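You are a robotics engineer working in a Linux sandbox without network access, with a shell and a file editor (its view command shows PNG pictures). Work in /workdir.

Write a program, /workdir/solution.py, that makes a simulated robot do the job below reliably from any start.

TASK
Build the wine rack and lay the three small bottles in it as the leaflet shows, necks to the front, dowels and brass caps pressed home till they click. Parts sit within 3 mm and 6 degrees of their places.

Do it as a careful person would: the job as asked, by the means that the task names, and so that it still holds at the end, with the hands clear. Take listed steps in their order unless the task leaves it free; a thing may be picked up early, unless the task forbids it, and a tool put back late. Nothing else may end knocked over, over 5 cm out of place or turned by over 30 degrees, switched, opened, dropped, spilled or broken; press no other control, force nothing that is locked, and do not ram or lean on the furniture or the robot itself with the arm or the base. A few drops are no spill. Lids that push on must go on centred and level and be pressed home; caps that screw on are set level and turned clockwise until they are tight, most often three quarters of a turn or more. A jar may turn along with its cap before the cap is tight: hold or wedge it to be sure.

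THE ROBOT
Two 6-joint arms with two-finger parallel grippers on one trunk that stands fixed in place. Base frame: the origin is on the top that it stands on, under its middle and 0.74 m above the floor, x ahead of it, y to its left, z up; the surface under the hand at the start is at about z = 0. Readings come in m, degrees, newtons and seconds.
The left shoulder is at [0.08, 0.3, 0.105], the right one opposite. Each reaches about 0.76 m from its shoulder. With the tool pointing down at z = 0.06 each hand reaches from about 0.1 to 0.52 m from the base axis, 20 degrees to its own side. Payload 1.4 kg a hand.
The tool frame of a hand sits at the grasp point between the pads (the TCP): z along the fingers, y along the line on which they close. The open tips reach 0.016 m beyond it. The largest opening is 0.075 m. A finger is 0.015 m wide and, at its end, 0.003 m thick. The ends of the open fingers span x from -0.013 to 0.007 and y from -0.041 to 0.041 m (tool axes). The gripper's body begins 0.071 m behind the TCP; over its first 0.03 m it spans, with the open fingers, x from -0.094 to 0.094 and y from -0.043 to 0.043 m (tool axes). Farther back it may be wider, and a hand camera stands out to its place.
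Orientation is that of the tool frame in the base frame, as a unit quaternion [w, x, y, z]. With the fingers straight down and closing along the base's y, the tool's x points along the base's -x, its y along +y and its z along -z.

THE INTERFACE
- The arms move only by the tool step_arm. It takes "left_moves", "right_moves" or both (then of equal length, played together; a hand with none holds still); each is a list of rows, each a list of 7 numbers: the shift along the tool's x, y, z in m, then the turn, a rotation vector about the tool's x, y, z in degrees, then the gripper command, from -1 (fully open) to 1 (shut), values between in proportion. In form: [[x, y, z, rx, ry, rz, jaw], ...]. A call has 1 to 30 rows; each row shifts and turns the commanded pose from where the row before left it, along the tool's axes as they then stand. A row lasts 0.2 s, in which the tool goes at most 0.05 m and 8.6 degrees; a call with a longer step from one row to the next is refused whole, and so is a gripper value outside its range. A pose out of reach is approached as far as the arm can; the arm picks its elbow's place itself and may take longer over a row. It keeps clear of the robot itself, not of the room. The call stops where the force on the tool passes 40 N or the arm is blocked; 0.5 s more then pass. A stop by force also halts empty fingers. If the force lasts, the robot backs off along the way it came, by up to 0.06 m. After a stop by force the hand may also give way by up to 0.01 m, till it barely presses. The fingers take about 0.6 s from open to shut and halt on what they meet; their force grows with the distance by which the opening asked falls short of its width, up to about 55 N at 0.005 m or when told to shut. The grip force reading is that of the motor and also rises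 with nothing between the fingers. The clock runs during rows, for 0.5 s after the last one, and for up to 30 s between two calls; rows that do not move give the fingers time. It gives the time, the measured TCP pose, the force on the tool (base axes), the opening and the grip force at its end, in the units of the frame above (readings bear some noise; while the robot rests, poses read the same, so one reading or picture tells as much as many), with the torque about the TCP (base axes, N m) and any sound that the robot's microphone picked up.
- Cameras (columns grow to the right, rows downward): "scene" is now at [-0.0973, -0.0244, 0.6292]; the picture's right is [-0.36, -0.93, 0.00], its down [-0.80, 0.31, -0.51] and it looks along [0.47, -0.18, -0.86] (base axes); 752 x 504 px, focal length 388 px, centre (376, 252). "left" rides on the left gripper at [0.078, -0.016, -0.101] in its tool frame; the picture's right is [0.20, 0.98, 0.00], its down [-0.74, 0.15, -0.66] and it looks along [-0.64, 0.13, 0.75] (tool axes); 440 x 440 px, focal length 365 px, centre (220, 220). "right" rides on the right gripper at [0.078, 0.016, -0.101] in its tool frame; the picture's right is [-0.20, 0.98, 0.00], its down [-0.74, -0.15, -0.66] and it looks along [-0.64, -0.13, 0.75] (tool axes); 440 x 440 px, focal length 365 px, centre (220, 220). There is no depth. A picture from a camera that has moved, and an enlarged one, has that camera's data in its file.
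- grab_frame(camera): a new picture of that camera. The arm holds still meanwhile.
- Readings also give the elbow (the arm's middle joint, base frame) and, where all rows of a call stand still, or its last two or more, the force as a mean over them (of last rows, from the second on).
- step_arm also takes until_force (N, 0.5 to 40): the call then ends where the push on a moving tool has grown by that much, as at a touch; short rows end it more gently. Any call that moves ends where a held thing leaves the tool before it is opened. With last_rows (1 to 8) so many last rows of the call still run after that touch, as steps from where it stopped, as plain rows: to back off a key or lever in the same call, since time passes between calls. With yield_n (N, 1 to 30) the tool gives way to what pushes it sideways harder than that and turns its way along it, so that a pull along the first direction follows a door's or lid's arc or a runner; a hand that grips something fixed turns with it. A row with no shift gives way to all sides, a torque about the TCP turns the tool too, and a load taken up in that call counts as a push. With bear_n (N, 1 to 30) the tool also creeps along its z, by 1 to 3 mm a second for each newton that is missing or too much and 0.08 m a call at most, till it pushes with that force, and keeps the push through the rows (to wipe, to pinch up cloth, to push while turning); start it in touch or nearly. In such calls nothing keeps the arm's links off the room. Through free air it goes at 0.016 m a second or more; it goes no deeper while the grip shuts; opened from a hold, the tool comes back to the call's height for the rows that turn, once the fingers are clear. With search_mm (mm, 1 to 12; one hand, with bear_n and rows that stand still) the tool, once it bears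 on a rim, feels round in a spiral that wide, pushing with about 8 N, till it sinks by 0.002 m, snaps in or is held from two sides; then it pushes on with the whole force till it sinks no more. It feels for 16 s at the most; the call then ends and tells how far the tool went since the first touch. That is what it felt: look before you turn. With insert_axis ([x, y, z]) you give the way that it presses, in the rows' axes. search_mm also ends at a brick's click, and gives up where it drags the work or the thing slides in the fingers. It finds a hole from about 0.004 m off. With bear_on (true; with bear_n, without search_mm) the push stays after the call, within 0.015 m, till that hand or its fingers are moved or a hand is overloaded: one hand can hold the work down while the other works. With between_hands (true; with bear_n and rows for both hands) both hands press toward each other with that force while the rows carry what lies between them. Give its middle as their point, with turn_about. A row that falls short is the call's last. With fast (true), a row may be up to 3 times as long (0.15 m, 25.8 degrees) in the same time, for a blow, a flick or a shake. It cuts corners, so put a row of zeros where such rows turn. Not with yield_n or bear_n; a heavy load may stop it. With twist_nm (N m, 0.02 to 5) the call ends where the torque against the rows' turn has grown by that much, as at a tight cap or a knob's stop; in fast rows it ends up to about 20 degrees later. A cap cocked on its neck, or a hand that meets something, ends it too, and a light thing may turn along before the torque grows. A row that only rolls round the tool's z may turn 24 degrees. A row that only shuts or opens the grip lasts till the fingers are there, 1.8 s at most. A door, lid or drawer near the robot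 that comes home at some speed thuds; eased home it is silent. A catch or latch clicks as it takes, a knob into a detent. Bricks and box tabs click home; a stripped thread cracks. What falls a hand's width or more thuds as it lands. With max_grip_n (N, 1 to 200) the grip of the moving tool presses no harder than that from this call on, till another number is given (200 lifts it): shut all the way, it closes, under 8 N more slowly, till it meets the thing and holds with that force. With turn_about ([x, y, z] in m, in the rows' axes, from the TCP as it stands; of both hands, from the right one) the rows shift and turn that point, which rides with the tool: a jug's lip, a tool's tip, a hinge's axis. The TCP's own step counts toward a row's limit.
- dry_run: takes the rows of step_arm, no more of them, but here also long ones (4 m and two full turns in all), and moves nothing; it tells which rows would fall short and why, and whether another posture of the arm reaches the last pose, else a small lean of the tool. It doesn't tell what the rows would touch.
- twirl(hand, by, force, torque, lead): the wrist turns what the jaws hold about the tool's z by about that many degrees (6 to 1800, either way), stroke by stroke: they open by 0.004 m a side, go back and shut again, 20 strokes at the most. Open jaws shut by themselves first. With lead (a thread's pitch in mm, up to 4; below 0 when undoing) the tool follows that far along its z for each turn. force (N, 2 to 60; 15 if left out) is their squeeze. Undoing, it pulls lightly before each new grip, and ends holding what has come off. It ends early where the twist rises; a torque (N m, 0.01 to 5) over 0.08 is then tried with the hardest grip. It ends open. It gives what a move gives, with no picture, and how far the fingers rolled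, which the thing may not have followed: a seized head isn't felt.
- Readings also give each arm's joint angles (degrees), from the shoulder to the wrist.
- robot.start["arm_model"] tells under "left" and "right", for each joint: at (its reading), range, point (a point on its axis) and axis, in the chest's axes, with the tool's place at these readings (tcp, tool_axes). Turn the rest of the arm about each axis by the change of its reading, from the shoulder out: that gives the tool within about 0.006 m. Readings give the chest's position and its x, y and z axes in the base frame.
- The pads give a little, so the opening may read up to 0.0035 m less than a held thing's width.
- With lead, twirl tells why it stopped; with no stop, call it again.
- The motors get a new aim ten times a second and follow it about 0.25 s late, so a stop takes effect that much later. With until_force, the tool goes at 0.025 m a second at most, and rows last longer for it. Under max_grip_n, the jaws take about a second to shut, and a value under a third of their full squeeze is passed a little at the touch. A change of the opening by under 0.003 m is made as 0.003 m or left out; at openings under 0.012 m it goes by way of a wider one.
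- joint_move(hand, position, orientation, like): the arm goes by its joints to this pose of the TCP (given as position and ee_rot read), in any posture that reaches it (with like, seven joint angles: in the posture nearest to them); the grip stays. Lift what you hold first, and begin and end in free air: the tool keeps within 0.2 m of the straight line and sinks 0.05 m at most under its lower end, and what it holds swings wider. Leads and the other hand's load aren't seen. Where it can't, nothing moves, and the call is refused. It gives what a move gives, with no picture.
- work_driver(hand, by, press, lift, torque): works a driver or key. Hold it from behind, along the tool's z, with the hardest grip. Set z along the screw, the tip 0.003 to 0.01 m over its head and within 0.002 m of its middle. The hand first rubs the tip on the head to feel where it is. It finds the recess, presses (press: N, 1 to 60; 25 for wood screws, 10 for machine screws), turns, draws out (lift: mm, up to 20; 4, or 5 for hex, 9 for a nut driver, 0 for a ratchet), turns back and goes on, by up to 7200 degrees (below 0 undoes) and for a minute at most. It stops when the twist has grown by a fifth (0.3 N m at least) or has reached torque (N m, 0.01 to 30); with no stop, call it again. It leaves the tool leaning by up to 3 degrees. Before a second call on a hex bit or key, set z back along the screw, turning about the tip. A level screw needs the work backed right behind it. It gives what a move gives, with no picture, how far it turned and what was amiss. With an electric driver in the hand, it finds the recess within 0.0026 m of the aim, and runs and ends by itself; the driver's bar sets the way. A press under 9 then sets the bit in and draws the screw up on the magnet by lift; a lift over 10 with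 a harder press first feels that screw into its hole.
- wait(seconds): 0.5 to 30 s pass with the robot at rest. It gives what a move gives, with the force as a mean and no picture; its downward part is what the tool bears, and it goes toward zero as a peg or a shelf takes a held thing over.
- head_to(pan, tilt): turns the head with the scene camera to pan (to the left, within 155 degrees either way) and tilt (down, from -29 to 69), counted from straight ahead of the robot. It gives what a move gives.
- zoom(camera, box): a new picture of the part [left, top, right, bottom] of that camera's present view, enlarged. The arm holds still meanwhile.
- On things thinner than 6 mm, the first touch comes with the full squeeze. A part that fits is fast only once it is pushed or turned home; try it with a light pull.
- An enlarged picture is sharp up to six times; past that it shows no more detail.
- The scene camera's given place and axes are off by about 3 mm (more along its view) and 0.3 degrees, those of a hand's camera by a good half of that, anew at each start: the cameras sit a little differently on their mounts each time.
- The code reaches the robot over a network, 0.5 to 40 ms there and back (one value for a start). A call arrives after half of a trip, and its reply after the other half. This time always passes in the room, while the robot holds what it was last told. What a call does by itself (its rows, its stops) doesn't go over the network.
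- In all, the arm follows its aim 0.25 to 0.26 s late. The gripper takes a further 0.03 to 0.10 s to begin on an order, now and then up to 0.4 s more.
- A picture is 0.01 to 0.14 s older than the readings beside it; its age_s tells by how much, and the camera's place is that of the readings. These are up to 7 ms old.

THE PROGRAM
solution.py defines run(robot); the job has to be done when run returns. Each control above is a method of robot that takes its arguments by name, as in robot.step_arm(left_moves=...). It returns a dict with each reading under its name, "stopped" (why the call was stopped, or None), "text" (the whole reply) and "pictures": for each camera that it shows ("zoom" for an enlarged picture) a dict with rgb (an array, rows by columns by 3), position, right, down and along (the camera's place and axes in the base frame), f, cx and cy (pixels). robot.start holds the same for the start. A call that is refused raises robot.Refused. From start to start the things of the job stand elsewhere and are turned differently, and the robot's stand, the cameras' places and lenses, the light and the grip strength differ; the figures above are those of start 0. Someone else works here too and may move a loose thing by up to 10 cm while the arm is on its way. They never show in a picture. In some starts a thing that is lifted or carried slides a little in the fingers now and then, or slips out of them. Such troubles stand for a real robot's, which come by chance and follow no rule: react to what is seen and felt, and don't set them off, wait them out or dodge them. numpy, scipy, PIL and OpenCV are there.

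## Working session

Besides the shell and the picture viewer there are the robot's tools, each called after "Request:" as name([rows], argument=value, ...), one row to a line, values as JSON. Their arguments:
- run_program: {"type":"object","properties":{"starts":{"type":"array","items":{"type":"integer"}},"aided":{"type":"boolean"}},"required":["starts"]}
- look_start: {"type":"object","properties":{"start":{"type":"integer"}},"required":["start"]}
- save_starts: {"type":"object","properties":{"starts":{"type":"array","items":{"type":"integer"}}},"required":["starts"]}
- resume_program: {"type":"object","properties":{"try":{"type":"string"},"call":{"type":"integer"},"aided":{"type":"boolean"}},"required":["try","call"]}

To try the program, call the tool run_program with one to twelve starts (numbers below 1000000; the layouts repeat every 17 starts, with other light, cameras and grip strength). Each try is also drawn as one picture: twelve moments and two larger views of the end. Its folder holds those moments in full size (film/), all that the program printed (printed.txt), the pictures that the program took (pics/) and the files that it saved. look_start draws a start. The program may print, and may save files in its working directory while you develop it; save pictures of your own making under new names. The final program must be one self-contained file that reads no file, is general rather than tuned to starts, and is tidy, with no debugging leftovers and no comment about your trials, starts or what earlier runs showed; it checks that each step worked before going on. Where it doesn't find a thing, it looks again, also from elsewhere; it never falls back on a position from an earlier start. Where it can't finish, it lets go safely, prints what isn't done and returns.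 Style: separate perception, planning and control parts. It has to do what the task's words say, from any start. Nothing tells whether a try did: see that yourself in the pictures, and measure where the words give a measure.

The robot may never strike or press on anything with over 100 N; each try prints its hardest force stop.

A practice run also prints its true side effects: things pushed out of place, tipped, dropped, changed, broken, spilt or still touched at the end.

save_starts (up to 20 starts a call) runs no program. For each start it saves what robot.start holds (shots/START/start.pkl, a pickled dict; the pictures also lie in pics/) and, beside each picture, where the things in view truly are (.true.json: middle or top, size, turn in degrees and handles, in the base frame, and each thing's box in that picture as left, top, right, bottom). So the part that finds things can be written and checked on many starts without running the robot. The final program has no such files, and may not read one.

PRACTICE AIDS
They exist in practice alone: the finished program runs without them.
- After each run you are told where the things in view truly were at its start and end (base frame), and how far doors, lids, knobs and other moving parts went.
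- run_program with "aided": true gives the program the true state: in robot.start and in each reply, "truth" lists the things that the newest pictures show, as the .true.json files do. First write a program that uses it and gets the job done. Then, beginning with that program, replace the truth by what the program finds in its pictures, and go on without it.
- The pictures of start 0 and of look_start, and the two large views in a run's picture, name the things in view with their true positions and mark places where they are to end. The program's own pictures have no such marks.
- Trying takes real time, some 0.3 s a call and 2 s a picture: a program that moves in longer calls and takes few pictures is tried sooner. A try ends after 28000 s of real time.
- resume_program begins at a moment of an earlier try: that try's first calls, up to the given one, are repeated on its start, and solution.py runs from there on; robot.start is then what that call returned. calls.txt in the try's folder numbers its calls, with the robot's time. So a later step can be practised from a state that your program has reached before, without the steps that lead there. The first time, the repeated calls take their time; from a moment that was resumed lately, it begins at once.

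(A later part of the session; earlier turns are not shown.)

Request:
run_program(starts=[549,550,551,552,553,554,555,556,558,559,560,561], aided=false)

```text
start 549: the program ran to its end; ended at 1180 s after 830 calls; force stops 0; side effects: none; picture: runs/034_start549/film.png
truly, at the start (base frame, m): limestone plinth middle [0.246, -0.099, 0.008], turned -89.0 degrees; rack post middle [0.125, 0.199, 0.042], turned 65.0 degrees; rack post middle [0.187, 0.275, 0.051], turned 9.0 degrees; rack post middle [0.213, 0.144, 0.051], turned -90.0 degrees; rack post middle [0.39, -0.002, 0.042], turned -124.0 degrees; two bottle back rail middle [0.263, 0.175, 0.019], turned -90.0 degrees; two bottle neck rail middle [0.311, 0.175, 0.025], turned -90.0 degrees; one bottle back rail middle [0.359, 0.175, 0.019], turned -90.0 degrees; one bottle neck rail middle [0.446, 0.259, 0.022], turned 77.0 degrees; small merlot bottle middle [0.32, -0.375, 0.043], turned -91.0 degrees; small rose bottle middle [0.319, -0.455, 0.043], turned -91.0 degrees; small chardonnay bottle middle [0.321, -0.295, 0.043], turned -91.0 degrees; beech dowel middle [0.13, 0.234, 0.006], turned 179.0 degrees; brass post cap middle [0.169, -0.28, 0.02], turned -91.0 degrees; beech dowel middle [0.162, 0.206, 0.035], turned -90.0 degrees; beech dowel middle [0.162, 0.144, 0.035], turned -90.0 degrees
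truly, at the end (base frame, m): limestone plinth middle [0.246, -0.099, 0.008], turned -89.0 degrees; rack post middle [0.187, -0.194, 0.078], turned 19.0 degrees; rack post middle [0.307, -0.192, 0.078], turned -97.0 degrees; rack post middle [0.183, -0.005, 0.078], turned -90.0 degrees; rack post middle [0.304, -0.003, 0.078], turned -125.0 degrees; two bottle back rail middle [0.305, -0.097, 0.026], turned -89.0 degrees; two bottle neck rail middle [0.186, -0.099, 0.032], turned -89.0 degrees; one bottle back rail middle [0.305, -0.097, 0.096], turned -89.0 degrees; one bottle neck rail middle [0.185, -0.099, 0.102], turned -89.0 degrees; small merlot bottle middle [0.245, -0.098, 0.12], turned -89.0 degrees; small rose bottle middle [0.245, -0.061, 0.05], turned -89.0 degrees; small chardonnay bottle middle [0.247, -0.135, 0.05], turned -89.0 degrees; brass post cap middle [0.304, -0.003, 0.117], turned -16.0 degrees; brass post cap middle [0.183, -0.005, 0.117], turned 104.0 degrees; brass post cap middle [0.307, -0.192, 0.117], turned 29.0 degrees; brass post cap middle [0.187, -0.194, 0.117], turned 59.0 degrees
The rack is built and the three bottles lie in it.
done 19 troubles 0 t 1180.0 cpu 159 MB 499

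start 550: the program ran to its end; ended at 885 s after 696 calls; force stops 0; side effects: none; picture: runs/034_start550/film.png
truly, at the start (base frame, m): limestone plinth middle [0.199, -0.111, 0.008], turned 10.0 degrees; rack post middle [0.263, 0.218, 0.051], turned -90.0 degrees; rack post middle [0.257, 0.163, 0.051], turned -67.0 degrees; rack post middle [0.263, 0.094, 0.051], turned -90.0 degrees; rack post middle [0.263, 0.032, 0.051], turned -90.0 degrees; two bottle back rail middle [0.313, 0.125, 0.019], turned -90.0 degrees; two bottle neck rail middle [0.361, 0.125, 0.025], turned -90.0 degrees; one bottle back rail middle [0.409, 0.125, 0.019], turned -90.0 degrees; one bottle neck rail middle [0.457, 0.125, 0.025], turned -90.0 degrees; small merlot bottle middle [0.375, -0.425, 0.043], turned -90.0 degrees; small rose bottle middle [0.375, -0.505, 0.043], turned -90.0 degrees; small chardonnay bottle middle [0.375, -0.345, 0.043], turned -90.0 degrees; beech dowel middle [0.212, 0.218, 0.035], turned -90.0 degrees; brass post cap middle [0.223, -0.332, 0.02], turned -90.0 degrees; beech dowel middle [0.212, 0.156, 0.035], turned -90.0 degrees; beech dowel middle [0.212, 0.094, 0.035], turned -90.0 degrees
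truly, at the end (base frame, m): limestone plinth middle [0.295, -0.149, 0.008], turned 89.0 degrees; rack post middle [0.233, -0.243, 0.078], turned 178.0 degrees; rack post middle [0.354, -0.245, 0.078], turned -142.0 degrees; rack post middle [0.237, -0.053, 0.078], turned -90.0 degrees; rack post middle [0.356, -0.055, 0.078], turned -105.0 degrees; two bottle back rail middle [0.355, -0.15, 0.026], turned -91.0 degrees; two bottle neck rail middle [0.236, -0.148, 0.032], turned -91.0 degrees; one bottle back rail middle [0.355, -0.15, 0.096], turned -90.0 degrees; one bottle neck rail middle [0.235, -0.148, 0.102], turned -91.0 degrees; small merlot bottle middle [0.296, -0.149, 0.12], turned -91.0 degrees; small rose bottle middle [0.297, -0.112, 0.05], turned -91.0 degrees; small chardonnay bottle middle [0.295, -0.186, 0.05], turned -91.0 degrees; brass post cap middle [0.356, -0.055, 0.117], turned 1.0 degrees; brass post cap middle [0.237, -0.053, 0.117], turned 30.0 degrees; brass post cap middle [0.354, -0.245, 0.117], turned 42.0 degrees; brass post cap middle [0.233, -0.243, 0.117], turned 46.0 degrees
The rack is built and the three bottles lie in it.
done 19 troubles 0 t 884.6 cpu 93 MB 444

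start 551: the program ran to its end; ended at 885 s after 667 calls; force stops 0; side effects: none; picture: runs/034_start551/film.png
truly, at the start (base frame, m): limestone plinth middle [0.307, -0.161, 0.008], turned -91.0 degrees; rack post middle [0.263, 0.218, 0.051], turned -90.0 degrees; rack post middle [0.263, 0.156, 0.051], turned -90.0 degrees; rack post middle [0.175, 0.163, 0.042], turned 69.0 degrees; rack post middle [0.257, -0.04, 0.027], turned -179.0 degrees; two bottle back rail middle [0.313, 0.125, 0.019], turned -90.0 degrees; two bottle neck rail middle [0.361, 0.125, 0.025], turned -90.0 degrees; one bottle back rail middle [0.409, 0.125, 0.019], turned -90.0 degrees; one bottle neck rail middle [0.465, 0.188, 0.025], turned 87.0 degrees; small merlot bottle middle [0.375, -0.425, 0.043], turned -90.0 degrees; small chardonnay bottle middle [0.375, -0.345, 0.043], turned -90.0 degrees; beech dowel middle [0.212, 0.218, 0.035], turned -90.0 degrees; brass post cap middle [0.223, -0.332, 0.02], turned -90.0 degrees; beech dowel middle [0.212, 0.156, 0.035], turned -90.0 degrees; beech dowel middle [0.158, 0.099, 0.006], turned 2.0 degrees; beech dowel middle [0.212, 0.032, 0.035], turned -90.0 degrees
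truly, at the end (base frame, m): limestone plinth middle [0.307, -0.161, 0.008], turned -91.0 degrees; rack post middle [0.245, -0.254, 0.078], turned -165.0 degrees; rack post middle [0.365, -0.257, 0.078], turned -179.0 degrees; rack post middle [0.249, -0.064, 0.078], turned 39.0 degrees; rack post middle [0.37, -0.067, 0.078], turned 32.0 degrees; two bottle back rail middle [0.367, -0.162, 0.026], turned -91.0 degrees; two bottle neck rail middle [0.247, -0.159, 0.032], turned -91.0 degrees; one bottle back rail middle [0.367, -0.162, 0.096], turned -91.0 degrees; one bottle neck rail middle [0.247, -0.159, 0.102], turned 89.0 degrees; small merlot bottle middle [0.307, -0.161, 0.12], turned -91.0 degrees; small rose bottle middle [0.307, -0.124, 0.05], turned -91.0 degrees; small chardonnay bottle middle [0.307, -0.198, 0.05], turned -91.0 degrees; brass post cap middle [0.37, -0.067, 0.117], turned -14.0 degrees; brass post cap middle [0.365, -0.257, 0.117], turned -29.0 degrees; brass post cap middle [0.249, -0.064, 0.117], turned 15.0 degrees; brass post cap middle [0.245, -0.254, 0.117], turned -164.0 degrees
Trouble: the dowel cannot be set down as it is held.
The rack is built and the three bottles lie in it.
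done 19 troubles 1 t 884.7 cpu 94 MB 469

start 552: the program ran to its end; ended at 950 s after 705 calls; force stops 0; side effects: none; picture: runs/034_start552/film.png
truly, at the start (base frame, m): limestone plinth middle [0.228, -0.125, 0.008], turned -174.0 degrees; rack post middle [0.264, 0.217, 0.051], turned -92.0 degrees; rack post middle [0.262, 0.155, 0.051], turned -92.0 degrees; rack post middle [0.248, 0.084, 0.051], turned -89.0 degrees; rack post middle [0.25, 0.004, 0.051], turned 80.0 degrees; two bottle back rail middle [0.31, 0.122, 0.019], turned -92.0 degrees; two bottle neck rail middle [0.358, 0.12, 0.025], turned -92.0 degrees; one bottle back rail middle [0.406, 0.118, 0.019], turned -92.0 degrees; one bottle neck rail middle [0.454, 0.116, 0.025], turned -92.0 degrees; small merlot bottle middle [0.367, -0.413, 0.043], turned -86.0 degrees; small chardonnay bottle middle [0.362, -0.334, 0.043], turned -86.0 degrees; beech dowel middle [0.213, 0.219, 0.035], turned -92.0 degrees; brass post cap middle [0.21, -0.33, 0.02], turned -86.0 degrees; beech dowel middle [0.211, 0.157, 0.035], turned -92.0 degrees; beech dowel middle [0.208, 0.095, 0.035], turned -92.0 degrees; beech dowel middle [0.235, 0.04, 0.015], turned -46.0 degrees
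truly, at the end (base frame, m): limestone plinth middle [0.29, -0.148, 0.008], turned -89.0 degrees; rack post middle [0.232, -0.245, 0.078], turned 176.0 degrees; rack post middle [0.352, -0.242, 0.078], turned -153.0 degrees; rack post middle [0.348, -0.052, 0.078], turned -104.0 degrees; rack post middle [0.229, -0.055, 0.078], turned 110.0 degrees; two bottle back rail middle [0.351, -0.147, 0.026], turned -89.0 degrees; two bottle neck rail middle [0.23, -0.15, 0.032], turned -89.0 degrees; one bottle back rail middle [0.35, -0.147, 0.096], turned -89.0 degrees; one bottle neck rail middle [0.23, -0.15, 0.102], turned -89.0 degrees; small merlot bottle middle [0.292, -0.148, 0.12], turned -89.0 degrees; small rose bottle middle [0.29, -0.111, 0.05], turned -89.0 degrees; small chardonnay bottle middle [0.292, -0.185, 0.05], turned -89.0 degrees; brass post cap middle [0.348, -0.052, 0.117], turned 3.0 degrees; brass post cap middle [0.229, -0.055, 0.117], turned 33.0 degrees; brass post cap middle [0.352, -0.242, 0.117], turned 50.0 degrees; brass post cap middle [0.232, -0.245, 0.117], turned 17.0 degrees
Trouble: the cap is not where it was.
The rack is built and the three bottles lie in it.
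done 19 troubles 1 t 949.9 cpu 105 MB 527

start 553: the program ran to its end; ended at 806 s after 611 calls; force stops 0; side effects: none; picture: runs/034_start553/film.png
truly, at the start (base frame, m): limestone plinth middle [0.261, -0.209, 0.008], turned 13.0 degrees; rack post middle [0.258, 0.169, 0.051], turned -88.0 degrees; rack post middle [0.26, 0.107, 0.051], turned -88.0 degrees; rack post middle [0.253, 0.052, 0.051], turned 87.0 degrees; rack post middle [0.248, -0.004, 0.051], turned 106.0 degrees; two bottle back rail middle [0.311, 0.078, 0.019], turned -88.0 degrees; two bottle neck rail middle [0.359, 0.079, 0.025], turned -88.0 degrees; one bottle back rail middle [0.407, 0.08, 0.019], turned -88.0 degrees; one bottle neck rail middle [0.467, 0.142, 0.025], turned -98.0 degrees; small merlot bottle middle [0.369, -0.476, 0.043], turned -90.0 degrees; small rose bottle middle [0.369, -0.556, 0.043], turned -90.0 degrees; small chardonnay bottle middle [0.37, -0.396, 0.043], turned -90.0 degrees; beech dowel middle [0.207, 0.168, 0.035], turned -88.0 degrees; beech dowel middle [0.209, 0.106, 0.035], turned -88.0 degrees; beech dowel middle [0.211, 0.044, 0.035], turned -88.0 degrees; brass post cap middle [0.218, -0.507, 0.02], turned -90.0 degrees
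truly, at the end (base frame, m): limestone plinth middle [0.292, -0.198, 0.008], turned 90.0 degrees; rack post middle [0.232, -0.294, 0.078], turned -178.0 degrees; rack post middle [0.232, -0.103, 0.078], turned -100.0 degrees; rack post middle [0.353, -0.292, 0.078], turned 27.0 degrees; rack post middle [0.35, -0.102, 0.078], turned 75.0 degrees; two bottle back rail middle [0.352, -0.198, 0.026], turned -90.0 degrees; two bottle neck rail middle [0.231, -0.198, 0.032], turned -90.0 degrees; one bottle back rail middle [0.351, -0.197, 0.096], turned -89.0 degrees; one bottle neck rail middle [0.232, -0.199, 0.102], turned -90.0 degrees; small merlot bottle middle [0.292, -0.198, 0.12], turned -89.0 degrees; small rose bottle middle [0.293, -0.161, 0.05], turned -90.0 degrees; small chardonnay bottle middle [0.293, -0.235, 0.05], turned -90.0 degrees; brass post cap middle [0.35, -0.102, 0.117], turned 28.0 degrees; brass post cap middle [0.353, -0.292, 0.117], turned -46.0 degrees; brass post cap middle [0.232, -0.103, 0.117], turned 0.0 degrees; brass post cap middle [0.232, -0.294, 0.117], turned -31.0 degrees
The rack is built and the three bottles lie in it.
done 19 troubles 0 t 806.3 cpu 82 MB 439

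start 554: the program ran to its end; ended at 871 s after 665 calls; force stops 0; side effects: none; picture: runs/034_start554/film.png
truly, at the start (base frame, m): limestone plinth middle [0.253, -0.139, 0.008], turned 97.0 degrees; rack post middle [0.263, 0.218, 0.051], turned -90.0 degrees; rack post middle [0.165, 0.103, 0.042], turned 75.0 degrees; rack post middle [0.263, 0.094, 0.051], turned -90.0 degrees; rack post middle [0.406, -0.05, 0.042], turned 145.0 degrees; two bottle back rail middle [0.313, 0.125, 0.019], turned -90.0 degrees; two bottle neck rail middle [0.361, 0.125, 0.025], turned -90.0 degrees; one bottle back rail middle [0.409, 0.125, 0.019], turned -90.0 degrees; one bottle neck rail middle [0.457, 0.125, 0.025], turned -90.0 degrees; small merlot bottle middle [0.362, -0.422, 0.043], turned -88.0 degrees; small chardonnay bottle middle [0.36, -0.342, 0.043], turned -88.0 degrees; beech dowel middle [0.212, 0.218, 0.035], turned -90.0 degrees; brass post cap middle [0.207, -0.333, 0.02], turned -88.0 degrees; beech dowel middle [0.212, 0.156, 0.035], turned -90.0 degrees; beech dowel middle [0.212, 0.094, 0.035], turned -90.0 degrees; beech dowel middle [0.192, 0.021, 0.015], turned -178.0 degrees
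truly, at the end (base frame, m): limestone plinth middle [0.287, -0.145, 0.008], turned 85.0 degrees; rack post middle [0.219, -0.234, 0.078], turned -165.0 degrees; rack post middle [0.337, -0.246, 0.078], turned 0.0 degrees; rack post middle [0.237, -0.046, 0.078], turned -105.0 degrees; rack post middle [0.356, -0.057, 0.078], turned 144.0 degrees; two bottle back rail middle [0.347, -0.151, 0.026], turned -95.0 degrees; two bottle neck rail middle [0.227, -0.139, 0.032], turned -95.0 degrees; one bottle back rail middle [0.347, -0.152, 0.096], turned -96.0 degrees; one bottle neck rail middle [0.228, -0.139, 0.102], turned -95.0 degrees; small merlot bottle middle [0.287, -0.145, 0.12], turned -96.0 degrees; small rose bottle middle [0.29, -0.108, 0.05], turned -95.0 degrees; small chardonnay bottle middle [0.285, -0.182, 0.05], turned -95.0 degrees; brass post cap middle [0.356, -0.057, 0.117], turned 3.0 degrees; brass post cap middle [0.237, -0.046, 0.117], turned 159.0 degrees; brass post cap middle [0.337, -0.246, 0.117], turned -28.0 degrees; brass post cap middle [0.219, -0.234, 0.117], turned 89.0 degrees
The rack is built and the three bottles lie in it.
done 19 troubles 0 t 871.2 cpu 97 MB 570

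start 555: the program ran to its end; ended at 809 s after 593 calls; force stops 0; side effects: none; picture: runs/034_start555/film.png
truly, at the start (base frame, m): limestone plinth middle [0.292, -0.16, 0.008], turned -168.0 degrees; rack post middle [0.176, 0.172, 0.042], turned 124.0 degrees; rack post middle [0.254, 0.136, 0.051], turned 95.0 degrees; rack post middle [0.269, 0.084, 0.051], turned 115.0 degrees; rack post middle [0.241, -0.057, 0.017], turned 0.0 degrees; two bottle back rail middle [0.313, 0.125, 0.019], turned -90.0 degrees; two bottle neck rail middle [0.361, 0.125, 0.025], turned -90.0 degrees; one bottle back rail middle [0.41, 0.07, 0.019], turned -90.0 degrees; one bottle neck rail middle [0.457, 0.125, 0.025], turned -90.0 degrees; small merlot bottle middle [0.375, -0.425, 0.043], turned -90.0 degrees; small chardonnay bottle middle [0.375, -0.345, 0.043], turned -90.0 degrees; beech dowel middle [0.212, 0.218, 0.035], turned -90.0 degrees; brass post cap middle [0.223, -0.332, 0.02], turned -90.0 degrees; beech dowel middle [0.212, 0.156, 0.035], turned -90.0 degrees; beech dowel middle [0.212, 0.094, 0.035], turned -90.0 degrees; beech dowel middle [0.212, 0.032, 0.035], turned -90.0 degrees
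truly, at the end (base frame, m): limestone plinth middle [0.295, -0.15, 0.008], turned -90.0 degrees; rack post middle [0.235, -0.245, 0.078], turned 48.0 degrees; rack post middle [0.236, -0.055, 0.078], turned 80.0 degrees; rack post middle [0.357, -0.245, 0.078], turned 40.0 degrees; rack post middle [0.354, -0.055, 0.078], turned 47.0 degrees; two bottle back rail middle [0.355, -0.15, 0.026], turned 90.0 degrees; two bottle neck rail middle [0.236, -0.15, 0.032], turned -90.0 degrees; one bottle back rail middle [0.355, -0.15, 0.096], turned -89.0 degrees; one bottle neck rail middle [0.235, -0.15, 0.102], turned -90.0 degrees; small merlot bottle middle [0.295, -0.15, 0.12], turned -90.0 degrees; small rose bottle middle [0.296, -0.113, 0.05], turned -90.0 degrees; small chardonnay bottle middle [0.295, -0.187, 0.05], turned -90.0 degrees; brass post cap middle [0.354, -0.055, 0.117], turned -15.0 degrees; brass post cap middle [0.357, -0.245, 0.117], turned -96.0 degrees; brass post cap middle [0.236, -0.055, 0.117], turned 3.0 degrees; brass post cap middle [0.235, -0.245, 0.117], turned 75.0 degrees
The rack is built and the three bottles lie in it.
done 19 troubles 0 t 808.6 cpu 84 MB 527

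start 556: the program ran to its end; ended at 1059 s after 804 calls; force stops 0; side effects: none; picture: runs/034_start556/film.png
truly, at the start (base frame, m): limestone plinth middle [0.279, -0.15, 0.008], turned -27.0 degrees; rack post middle [0.213, 0.218, 0.051], turned -90.0 degrees; rack post middle [0.195, 0.139, 0.051], turned -104.0 degrees; rack post middle [0.213, 0.094, 0.051], turned -90.0 degrees; rack post middle [0.213, 0.032, 0.051], turned -90.0 degrees; two bottle back rail middle [0.263, 0.125, 0.019], turned -90.0 degrees; two bottle neck rail middle [0.311, 0.125, 0.025], turned -90.0 degrees; one bottle back rail middle [0.359, 0.125, 0.019], turned -90.0 degrees; one bottle neck rail middle [0.409, 0.188, 0.025], turned 92.0 degrees; small merlot bottle middle [0.307, -0.421, 0.043], turned -88.0 degrees; small rose bottle middle [0.31, -0.501, 0.043], turned -88.0 degrees; small chardonnay bottle middle [0.305, -0.341, 0.043], turned -88.0 degrees; beech dowel middle [0.162, 0.218, 0.035], turned -90.0 degrees; beech dowel middle [0.09, 0.148, 0.006], turned 168.0 degrees; beech dowel middle [0.162, 0.094, 0.035], turned -90.0 degrees; brass post cap middle [0.137, -0.446, 0.02], turned 133.0 degrees
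truly, at the end (base frame, m): limestone plinth middle [0.236, -0.149, 0.008], turned 89.0 degrees; rack post middle [0.175, -0.243, 0.078], turned -180.0 degrees; rack post middle [0.297, -0.245, 0.078], turned -178.0 degrees; rack post middle [0.177, -0.054, 0.078], turned -121.0 degrees; rack post middle [0.296, -0.055, 0.078], turned -105.0 degrees; two bottle back rail middle [0.296, -0.15, 0.026], turned -90.0 degrees; two bottle neck rail middle [0.176, -0.149, 0.032], turned -91.0 degrees; one bottle back rail middle [0.297, -0.15, 0.096], turned -90.0 degrees; one bottle neck rail middle [0.176, -0.149, 0.102], turned 89.0 degrees; small merlot bottle middle [0.235, -0.149, 0.12], turned -91.0 degrees; small rose bottle middle [0.236, -0.112, 0.05], turned -90.0 degrees; small chardonnay bottle middle [0.236, -0.186, 0.05], turned -90.0 degrees; brass post cap middle [0.296, -0.055, 0.117], turned 17.0 degrees; brass post cap middle [0.177, -0.054, 0.117], turned 112.0 degrees; brass post cap middle [0.175, -0.243, 0.117], turned -122.0 degrees; brass post cap middle [0.297, -0.245, 0.117], turned -13.0 degrees
Trouble: the dowel is not where it was.
Trouble: the dowel cannot be set down as it is held.
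Trouble: the dowel is not where it was.
Trouble: the cap is not where it was.
Trouble: the cap is not where it was.
Trouble: the cap is nowhere to be seen.
The rack is built and the three bottles lie in it.
done 19 troubles 7 t 1058.6 cpu 125 MB 465

start 558: the program ran to its end; ended at 964 s after 721 calls; force stops 0; side effects: none; picture: runs/034_start558/film.png
truly, at the start (base frame, m): limestone plinth middle [0.212, -0.144, 0.008], turned 7.0 degrees; rack post middle [0.263, 0.218, 0.051], turned -90.0 degrees; rack post middle [0.261, 0.18, 0.051], turned -98.0 degrees; rack post middle [0.263, 0.094, 0.051], turned -90.0 degrees; rack post middle [0.193, -0.051, 0.019], turned -173.0 degrees; two bottle back rail middle [0.313, 0.125, 0.019], turned -90.0 degrees; two bottle neck rail middle [0.361, 0.125, 0.025], turned -90.0 degrees; one bottle back rail middle [0.409, 0.125, 0.019], turned -90.0 degrees; one bottle neck rail middle [0.457, 0.125, 0.025], turned -90.0 degrees; small merlot bottle middle [0.375, -0.425, 0.043], turned -90.0 degrees; small chardonnay bottle middle [0.375, -0.345, 0.043], turned -90.0 degrees; beech dowel middle [0.212, 0.218, 0.035], turned -90.0 degrees; brass post cap middle [0.223, -0.332, 0.02], turned -90.0 degrees; beech dowel middle [0.18, 0.14, 0.006], turned 176.0 degrees; beech dowel middle [0.212, 0.094, 0.035], turned -90.0 degrees; beech dowel middle [0.212, 0.032, 0.035], turned -90.0 degrees
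truly, at the end (base frame, m): limestone plinth middle [0.295, -0.15, 0.008], turned 90.0 degrees; rack post middle [0.235, -0.245, 0.078], turned -164.0 degrees; rack post middle [0.357, -0.246, 0.078], turned -173.0 degrees; rack post middle [0.235, -0.056, 0.078], turned -105.0 degrees; rack post middle [0.353, -0.055, 0.078], turned 37.0 degrees; two bottle back rail middle [0.355, -0.151, 0.026], turned -89.0 degrees; two bottle neck rail middle [0.236, -0.151, 0.032], turned -90.0 degrees; one bottle back rail middle [0.355, -0.15, 0.096], turned -89.0 degrees; one bottle neck rail middle [0.236, -0.15, 0.102], turned -90.0 degrees; small merlot bottle middle [0.296, -0.15, 0.12], turned -90.0 degrees; small rose bottle middle [0.295, -0.114, 0.05], turned -90.0 degrees; small chardonnay bottle middle [0.295, -0.188, 0.05], turned -90.0 degrees; brass post cap middle [0.353, -0.055, 0.117], turned 0.0 degrees; brass post cap middle [0.235, -0.056, 0.117], turned 15.0 degrees; brass post cap middle [0.357, -0.246, 0.117], turned -30.0 degrees; brass post cap middle [0.235, -0.245, 0.117], turned -45.0 degrees
The rack is built and the three bottles lie in it.
done 19 troubles 0 t 964.4 cpu 102 MB 561

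start 559: the program ran to its end; ended at 819 s after 634 calls; force stops 0; side effects: none; picture: runs/034_start559/film.png
truly, at the start (base frame, m): limestone plinth middle [0.365, -0.157, 0.008], turned 102.0 degrees; rack post middle [0.268, 0.199, 0.051], turned 33.0 degrees; rack post middle [0.263, 0.156, 0.051], turned -90.0 degrees; rack post middle [0.175, 0.084, 0.042], turned -72.0 degrees; rack post middle [0.245, 0.045, 0.051], turned -53.0 degrees; two bottle back rail middle [0.313, 0.125, 0.019], turned -90.0 degrees; two bottle neck rail middle [0.361, 0.125, 0.025], turned -90.0 degrees; one bottle back rail middle [0.409, 0.125, 0.019], turned -90.0 degrees; one bottle neck rail middle [0.457, 0.125, 0.025], turned -90.0 degrees; small merlot bottle middle [0.375, -0.425, 0.043], turned -90.0 degrees; small chardonnay bottle middle [0.375, -0.345, 0.043], turned -90.0 degrees; beech dowel middle [0.212, 0.218, 0.035], turned -90.0 degrees; brass post cap middle [0.223, -0.332, 0.02], turned -90.0 degrees; beech dowel middle [0.212, 0.156, 0.035], turned -90.0 degrees; beech dowel middle [0.212, 0.094, 0.035], turned -90.0 degrees; beech dowel middle [0.239, -0.027, 0.006], turned 126.0 degrees
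truly, at the end (base frame, m): limestone plinth middle [0.291, -0.15, 0.008], turned 91.0 degrees; rack post middle [0.233, -0.246, 0.078], turned -42.0 degrees; rack post middle [0.229, -0.056, 0.078], turned -105.0 degrees; rack post middle [0.352, -0.244, 0.078], turned -147.0 degrees; rack post middle [0.35, -0.055, 0.078], turned -83.0 degrees; two bottle back rail middle [0.351, -0.15, 0.026], turned -89.0 degrees; two bottle neck rail middle [0.231, -0.151, 0.032], turned -89.0 degrees; one bottle back rail middle [0.351, -0.149, 0.096], turned -89.0 degrees; one bottle neck rail middle [0.231, -0.151, 0.102], turned -89.0 degrees; small merlot bottle middle [0.291, -0.15, 0.12], turned -89.0 degrees; small rose bottle middle [0.29, -0.114, 0.05], turned -89.0 degrees; small chardonnay bottle middle [0.291, -0.187, 0.05], turned -89.0 degrees; brass post cap middle [0.35, -0.055, 0.117], turned -15.0 degrees; brass post cap middle [0.352, -0.244, 0.117], turned -29.0 degrees; brass post cap middle [0.229, -0.056, 0.117], turned 15.0 degrees; brass post cap middle [0.233, -0.246, 0.117], turned -177.0 degrees
Trouble: the low neck rail is not where it was.
The rack is built and the three bottles lie in it.
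done 19 troubles 1 t 818.6 cpu 94 MB 544

start 560: the program ran to its end; ended at 877 s after 660 calls; force stops 0; side effects: none; picture: runs/034_start560/film.png
truly, at the start (base frame, m): limestone plinth middle [0.218, -0.129, 0.008], turned 171.0 degrees; rack post middle [0.263, 0.189, 0.051], turned 73.0 degrees; rack post middle [0.177, 0.14, 0.042], turned 111.0 degrees; rack post middle [0.176, 0.093, 0.042], turned 36.0 degrees; rack post middle [0.263, 0.032, 0.051], turned -90.0 degrees; two bottle back rail middle [0.313, 0.125, 0.019], turned -90.0 degrees; two bottle neck rail middle [0.361, 0.125, 0.025], turned -90.0 degrees; one bottle back rail middle [0.409, 0.125, 0.019], turned -90.0 degrees; one bottle neck rail middle [0.457, 0.125, 0.025], turned -90.0 degrees; small merlot bottle middle [0.375, -0.425, 0.043], turned -90.0 degrees; small chardonnay bottle middle [0.375, -0.345, 0.043], turned -90.0 degrees; beech dowel middle [0.212, 0.218, 0.035], turned -90.0 degrees; brass post cap middle [0.223, -0.332, 0.02], turned -90.0 degrees; beech dowel middle [0.212, 0.156, 0.035], turned -90.0 degrees; beech dowel middle [0.212, 0.094, 0.035], turned -90.0 degrees; beech dowel middle [0.224, 0.007, 0.015], turned 63.0 degrees
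truly, at the end (base frame, m): limestone plinth middle [0.294, -0.149, 0.008], turned -91.0 degrees; rack post middle [0.232, -0.242, 0.078], turned -3.0 degrees; rack post middle [0.353, -0.245, 0.078], turned 5.0 degrees; rack post middle [0.237, -0.052, 0.078], turned 20.0 degrees; rack post middle [0.355, -0.055, 0.078], turned -105.0 degrees; two bottle back rail middle [0.354, -0.15, 0.026], turned -91.0 degrees; two bottle neck rail middle [0.234, -0.147, 0.032], turned -92.0 degrees; one bottle back rail middle [0.354, -0.15, 0.096], turned -90.0 degrees; one bottle neck rail middle [0.235, -0.147, 0.102], turned -92.0 degrees; small merlot bottle middle [0.294, -0.149, 0.12], turned -92.0 degrees; small rose bottle middle [0.296, -0.112, 0.05], turned -91.0 degrees; small chardonnay bottle middle [0.293, -0.186, 0.05], turned -91.0 degrees; brass post cap middle [0.355, -0.055, 0.117], turned 0.0 degrees; brass post cap middle [0.237, -0.052, 0.117], turned 15.0 degrees; brass post cap middle [0.353, -0.245, 0.117], turned 164.0 degrees; brass post cap middle [0.232, -0.242, 0.117], turned 67.0 degrees
The rack is built and the three bottles lie in it.
done 19 troubles 0 t 877.2 cpu 97 MB 424

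start 561: the program ran to its end; ended at 916 s after 714 calls; force stops 0; side effects: none; picture: runs/034_start561/film.png
truly, at the start (base frame, m): limestone plinth middle [0.203, -0.131, 0.008], turned -17.0 degrees; rack post middle [0.263, 0.218, 0.051], turned -90.0 degrees; rack post middle [0.263, 0.156, 0.051], turned -90.0 degrees; rack post middle [0.263, 0.094, 0.051], turned -90.0 degrees; rack post middle [0.371, -0.019, 0.042], turned 98.0 degrees; two bottle back rail middle [0.313, 0.125, 0.019], turned -90.0 degrees; two bottle neck rail middle [0.361, 0.125, 0.025], turned -90.0 degrees; one bottle back rail middle [0.409, 0.125, 0.019], turned -90.0 degrees; one bottle neck rail middle [0.457, 0.125, 0.025], turned -90.0 degrees; small merlot bottle middle [0.375, -0.425, 0.043], turned -90.0 degrees; small chardonnay bottle middle [0.375, -0.345, 0.043], turned -90.0 degrees; beech dowel middle [0.212, 0.218, 0.035], turned -90.0 degrees; brass post cap middle [0.206, -0.335, 0.02], turned -15.0 degrees; beech dowel middle [0.212, 0.156, 0.035], turned -90.0 degrees; beech dowel middle [0.212, 0.094, 0.035], turned -90.0 degrees; beech dowel middle [0.212, 0.032, 0.035], turned -90.0 degrees
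truly, at the end (base frame, m): limestone plinth middle [0.297, -0.15, 0.008], turned 90.0 degrees; rack post middle [0.236, -0.245, 0.078], turned 180.0 degrees; rack post middle [0.358, -0.246, 0.078], turned -106.0 degrees; rack post middle [0.355, -0.056, 0.078], turned -105.0 degrees; rack post middle [0.238, -0.054, 0.078], turned 144.0 degrees; two bottle back rail middle [0.357, -0.151, 0.026], turned -90.0 degrees; two bottle neck rail middle [0.237, -0.15, 0.032], turned -90.0 degrees; one bottle back rail middle [0.357, -0.15, 0.096], turned -89.0 degrees; one bottle neck rail middle [0.237, -0.149, 0.102], turned -90.0 degrees; small merlot bottle middle [0.296, -0.15, 0.12], turned -90.0 degrees; small rose bottle middle [0.297, -0.113, 0.05], turned -90.0 degrees; small chardonnay bottle middle [0.297, -0.187, 0.05], turned -90.0 degrees; brass post cap middle [0.355, -0.056, 0.117], turned 76.0 degrees; brass post cap middle [0.238, -0.054, 0.117], turned 31.0 degrees; brass post cap middle [0.358, -0.246, 0.117], turned -30.0 degrees; brass post cap middle [0.236, -0.245, 0.117], turned -45.0 degrees
Trouble: stopped in row 5 (left hand): the held thing left the tool; the commanded pose is now the measured one.
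The rack is built and the three bottles lie in it.
done 19 troubles 1 t 915.7 cpu 100 MB 611
```

```bash
cd /workdir; ls; wc -l src/*; cat dev/mk.sh
```

```text
__pycache__
dev
layouts.txt
mont.py
pics
runs
shots
solution.py
src
src_bak10
src_bak11
src_bak12
src_bak13
src_bak6
src_bak7
src_bak8
src_bak9
start0
   286 src/10_geometry.py
   185 src/20_models.py
   170 src/30_pictures.py
   252 src/40_belief.py
   153 src/50_search.py
   321 src/55_bench.py
   463 src/60_plan.py
   242 src/70_arm.py
    53 src/75_eyes.py
   336 src/80_skills.py
   252 src/90_job.py
  2713 total
#!/bin/bash
# mk.sh 'dict(stop=4)' builds the dev solution; mk.sh final builds the clean one
cd /workdir
if [ "$1" = final ]; then cat src/[1-9]*.py > solution.py; else (cat src/[1-9]*.py dev/hooks.py; echo "CFG = ${1:-dict()}") > solution.py; fi
python -m py_compile solution.py && echo built
```

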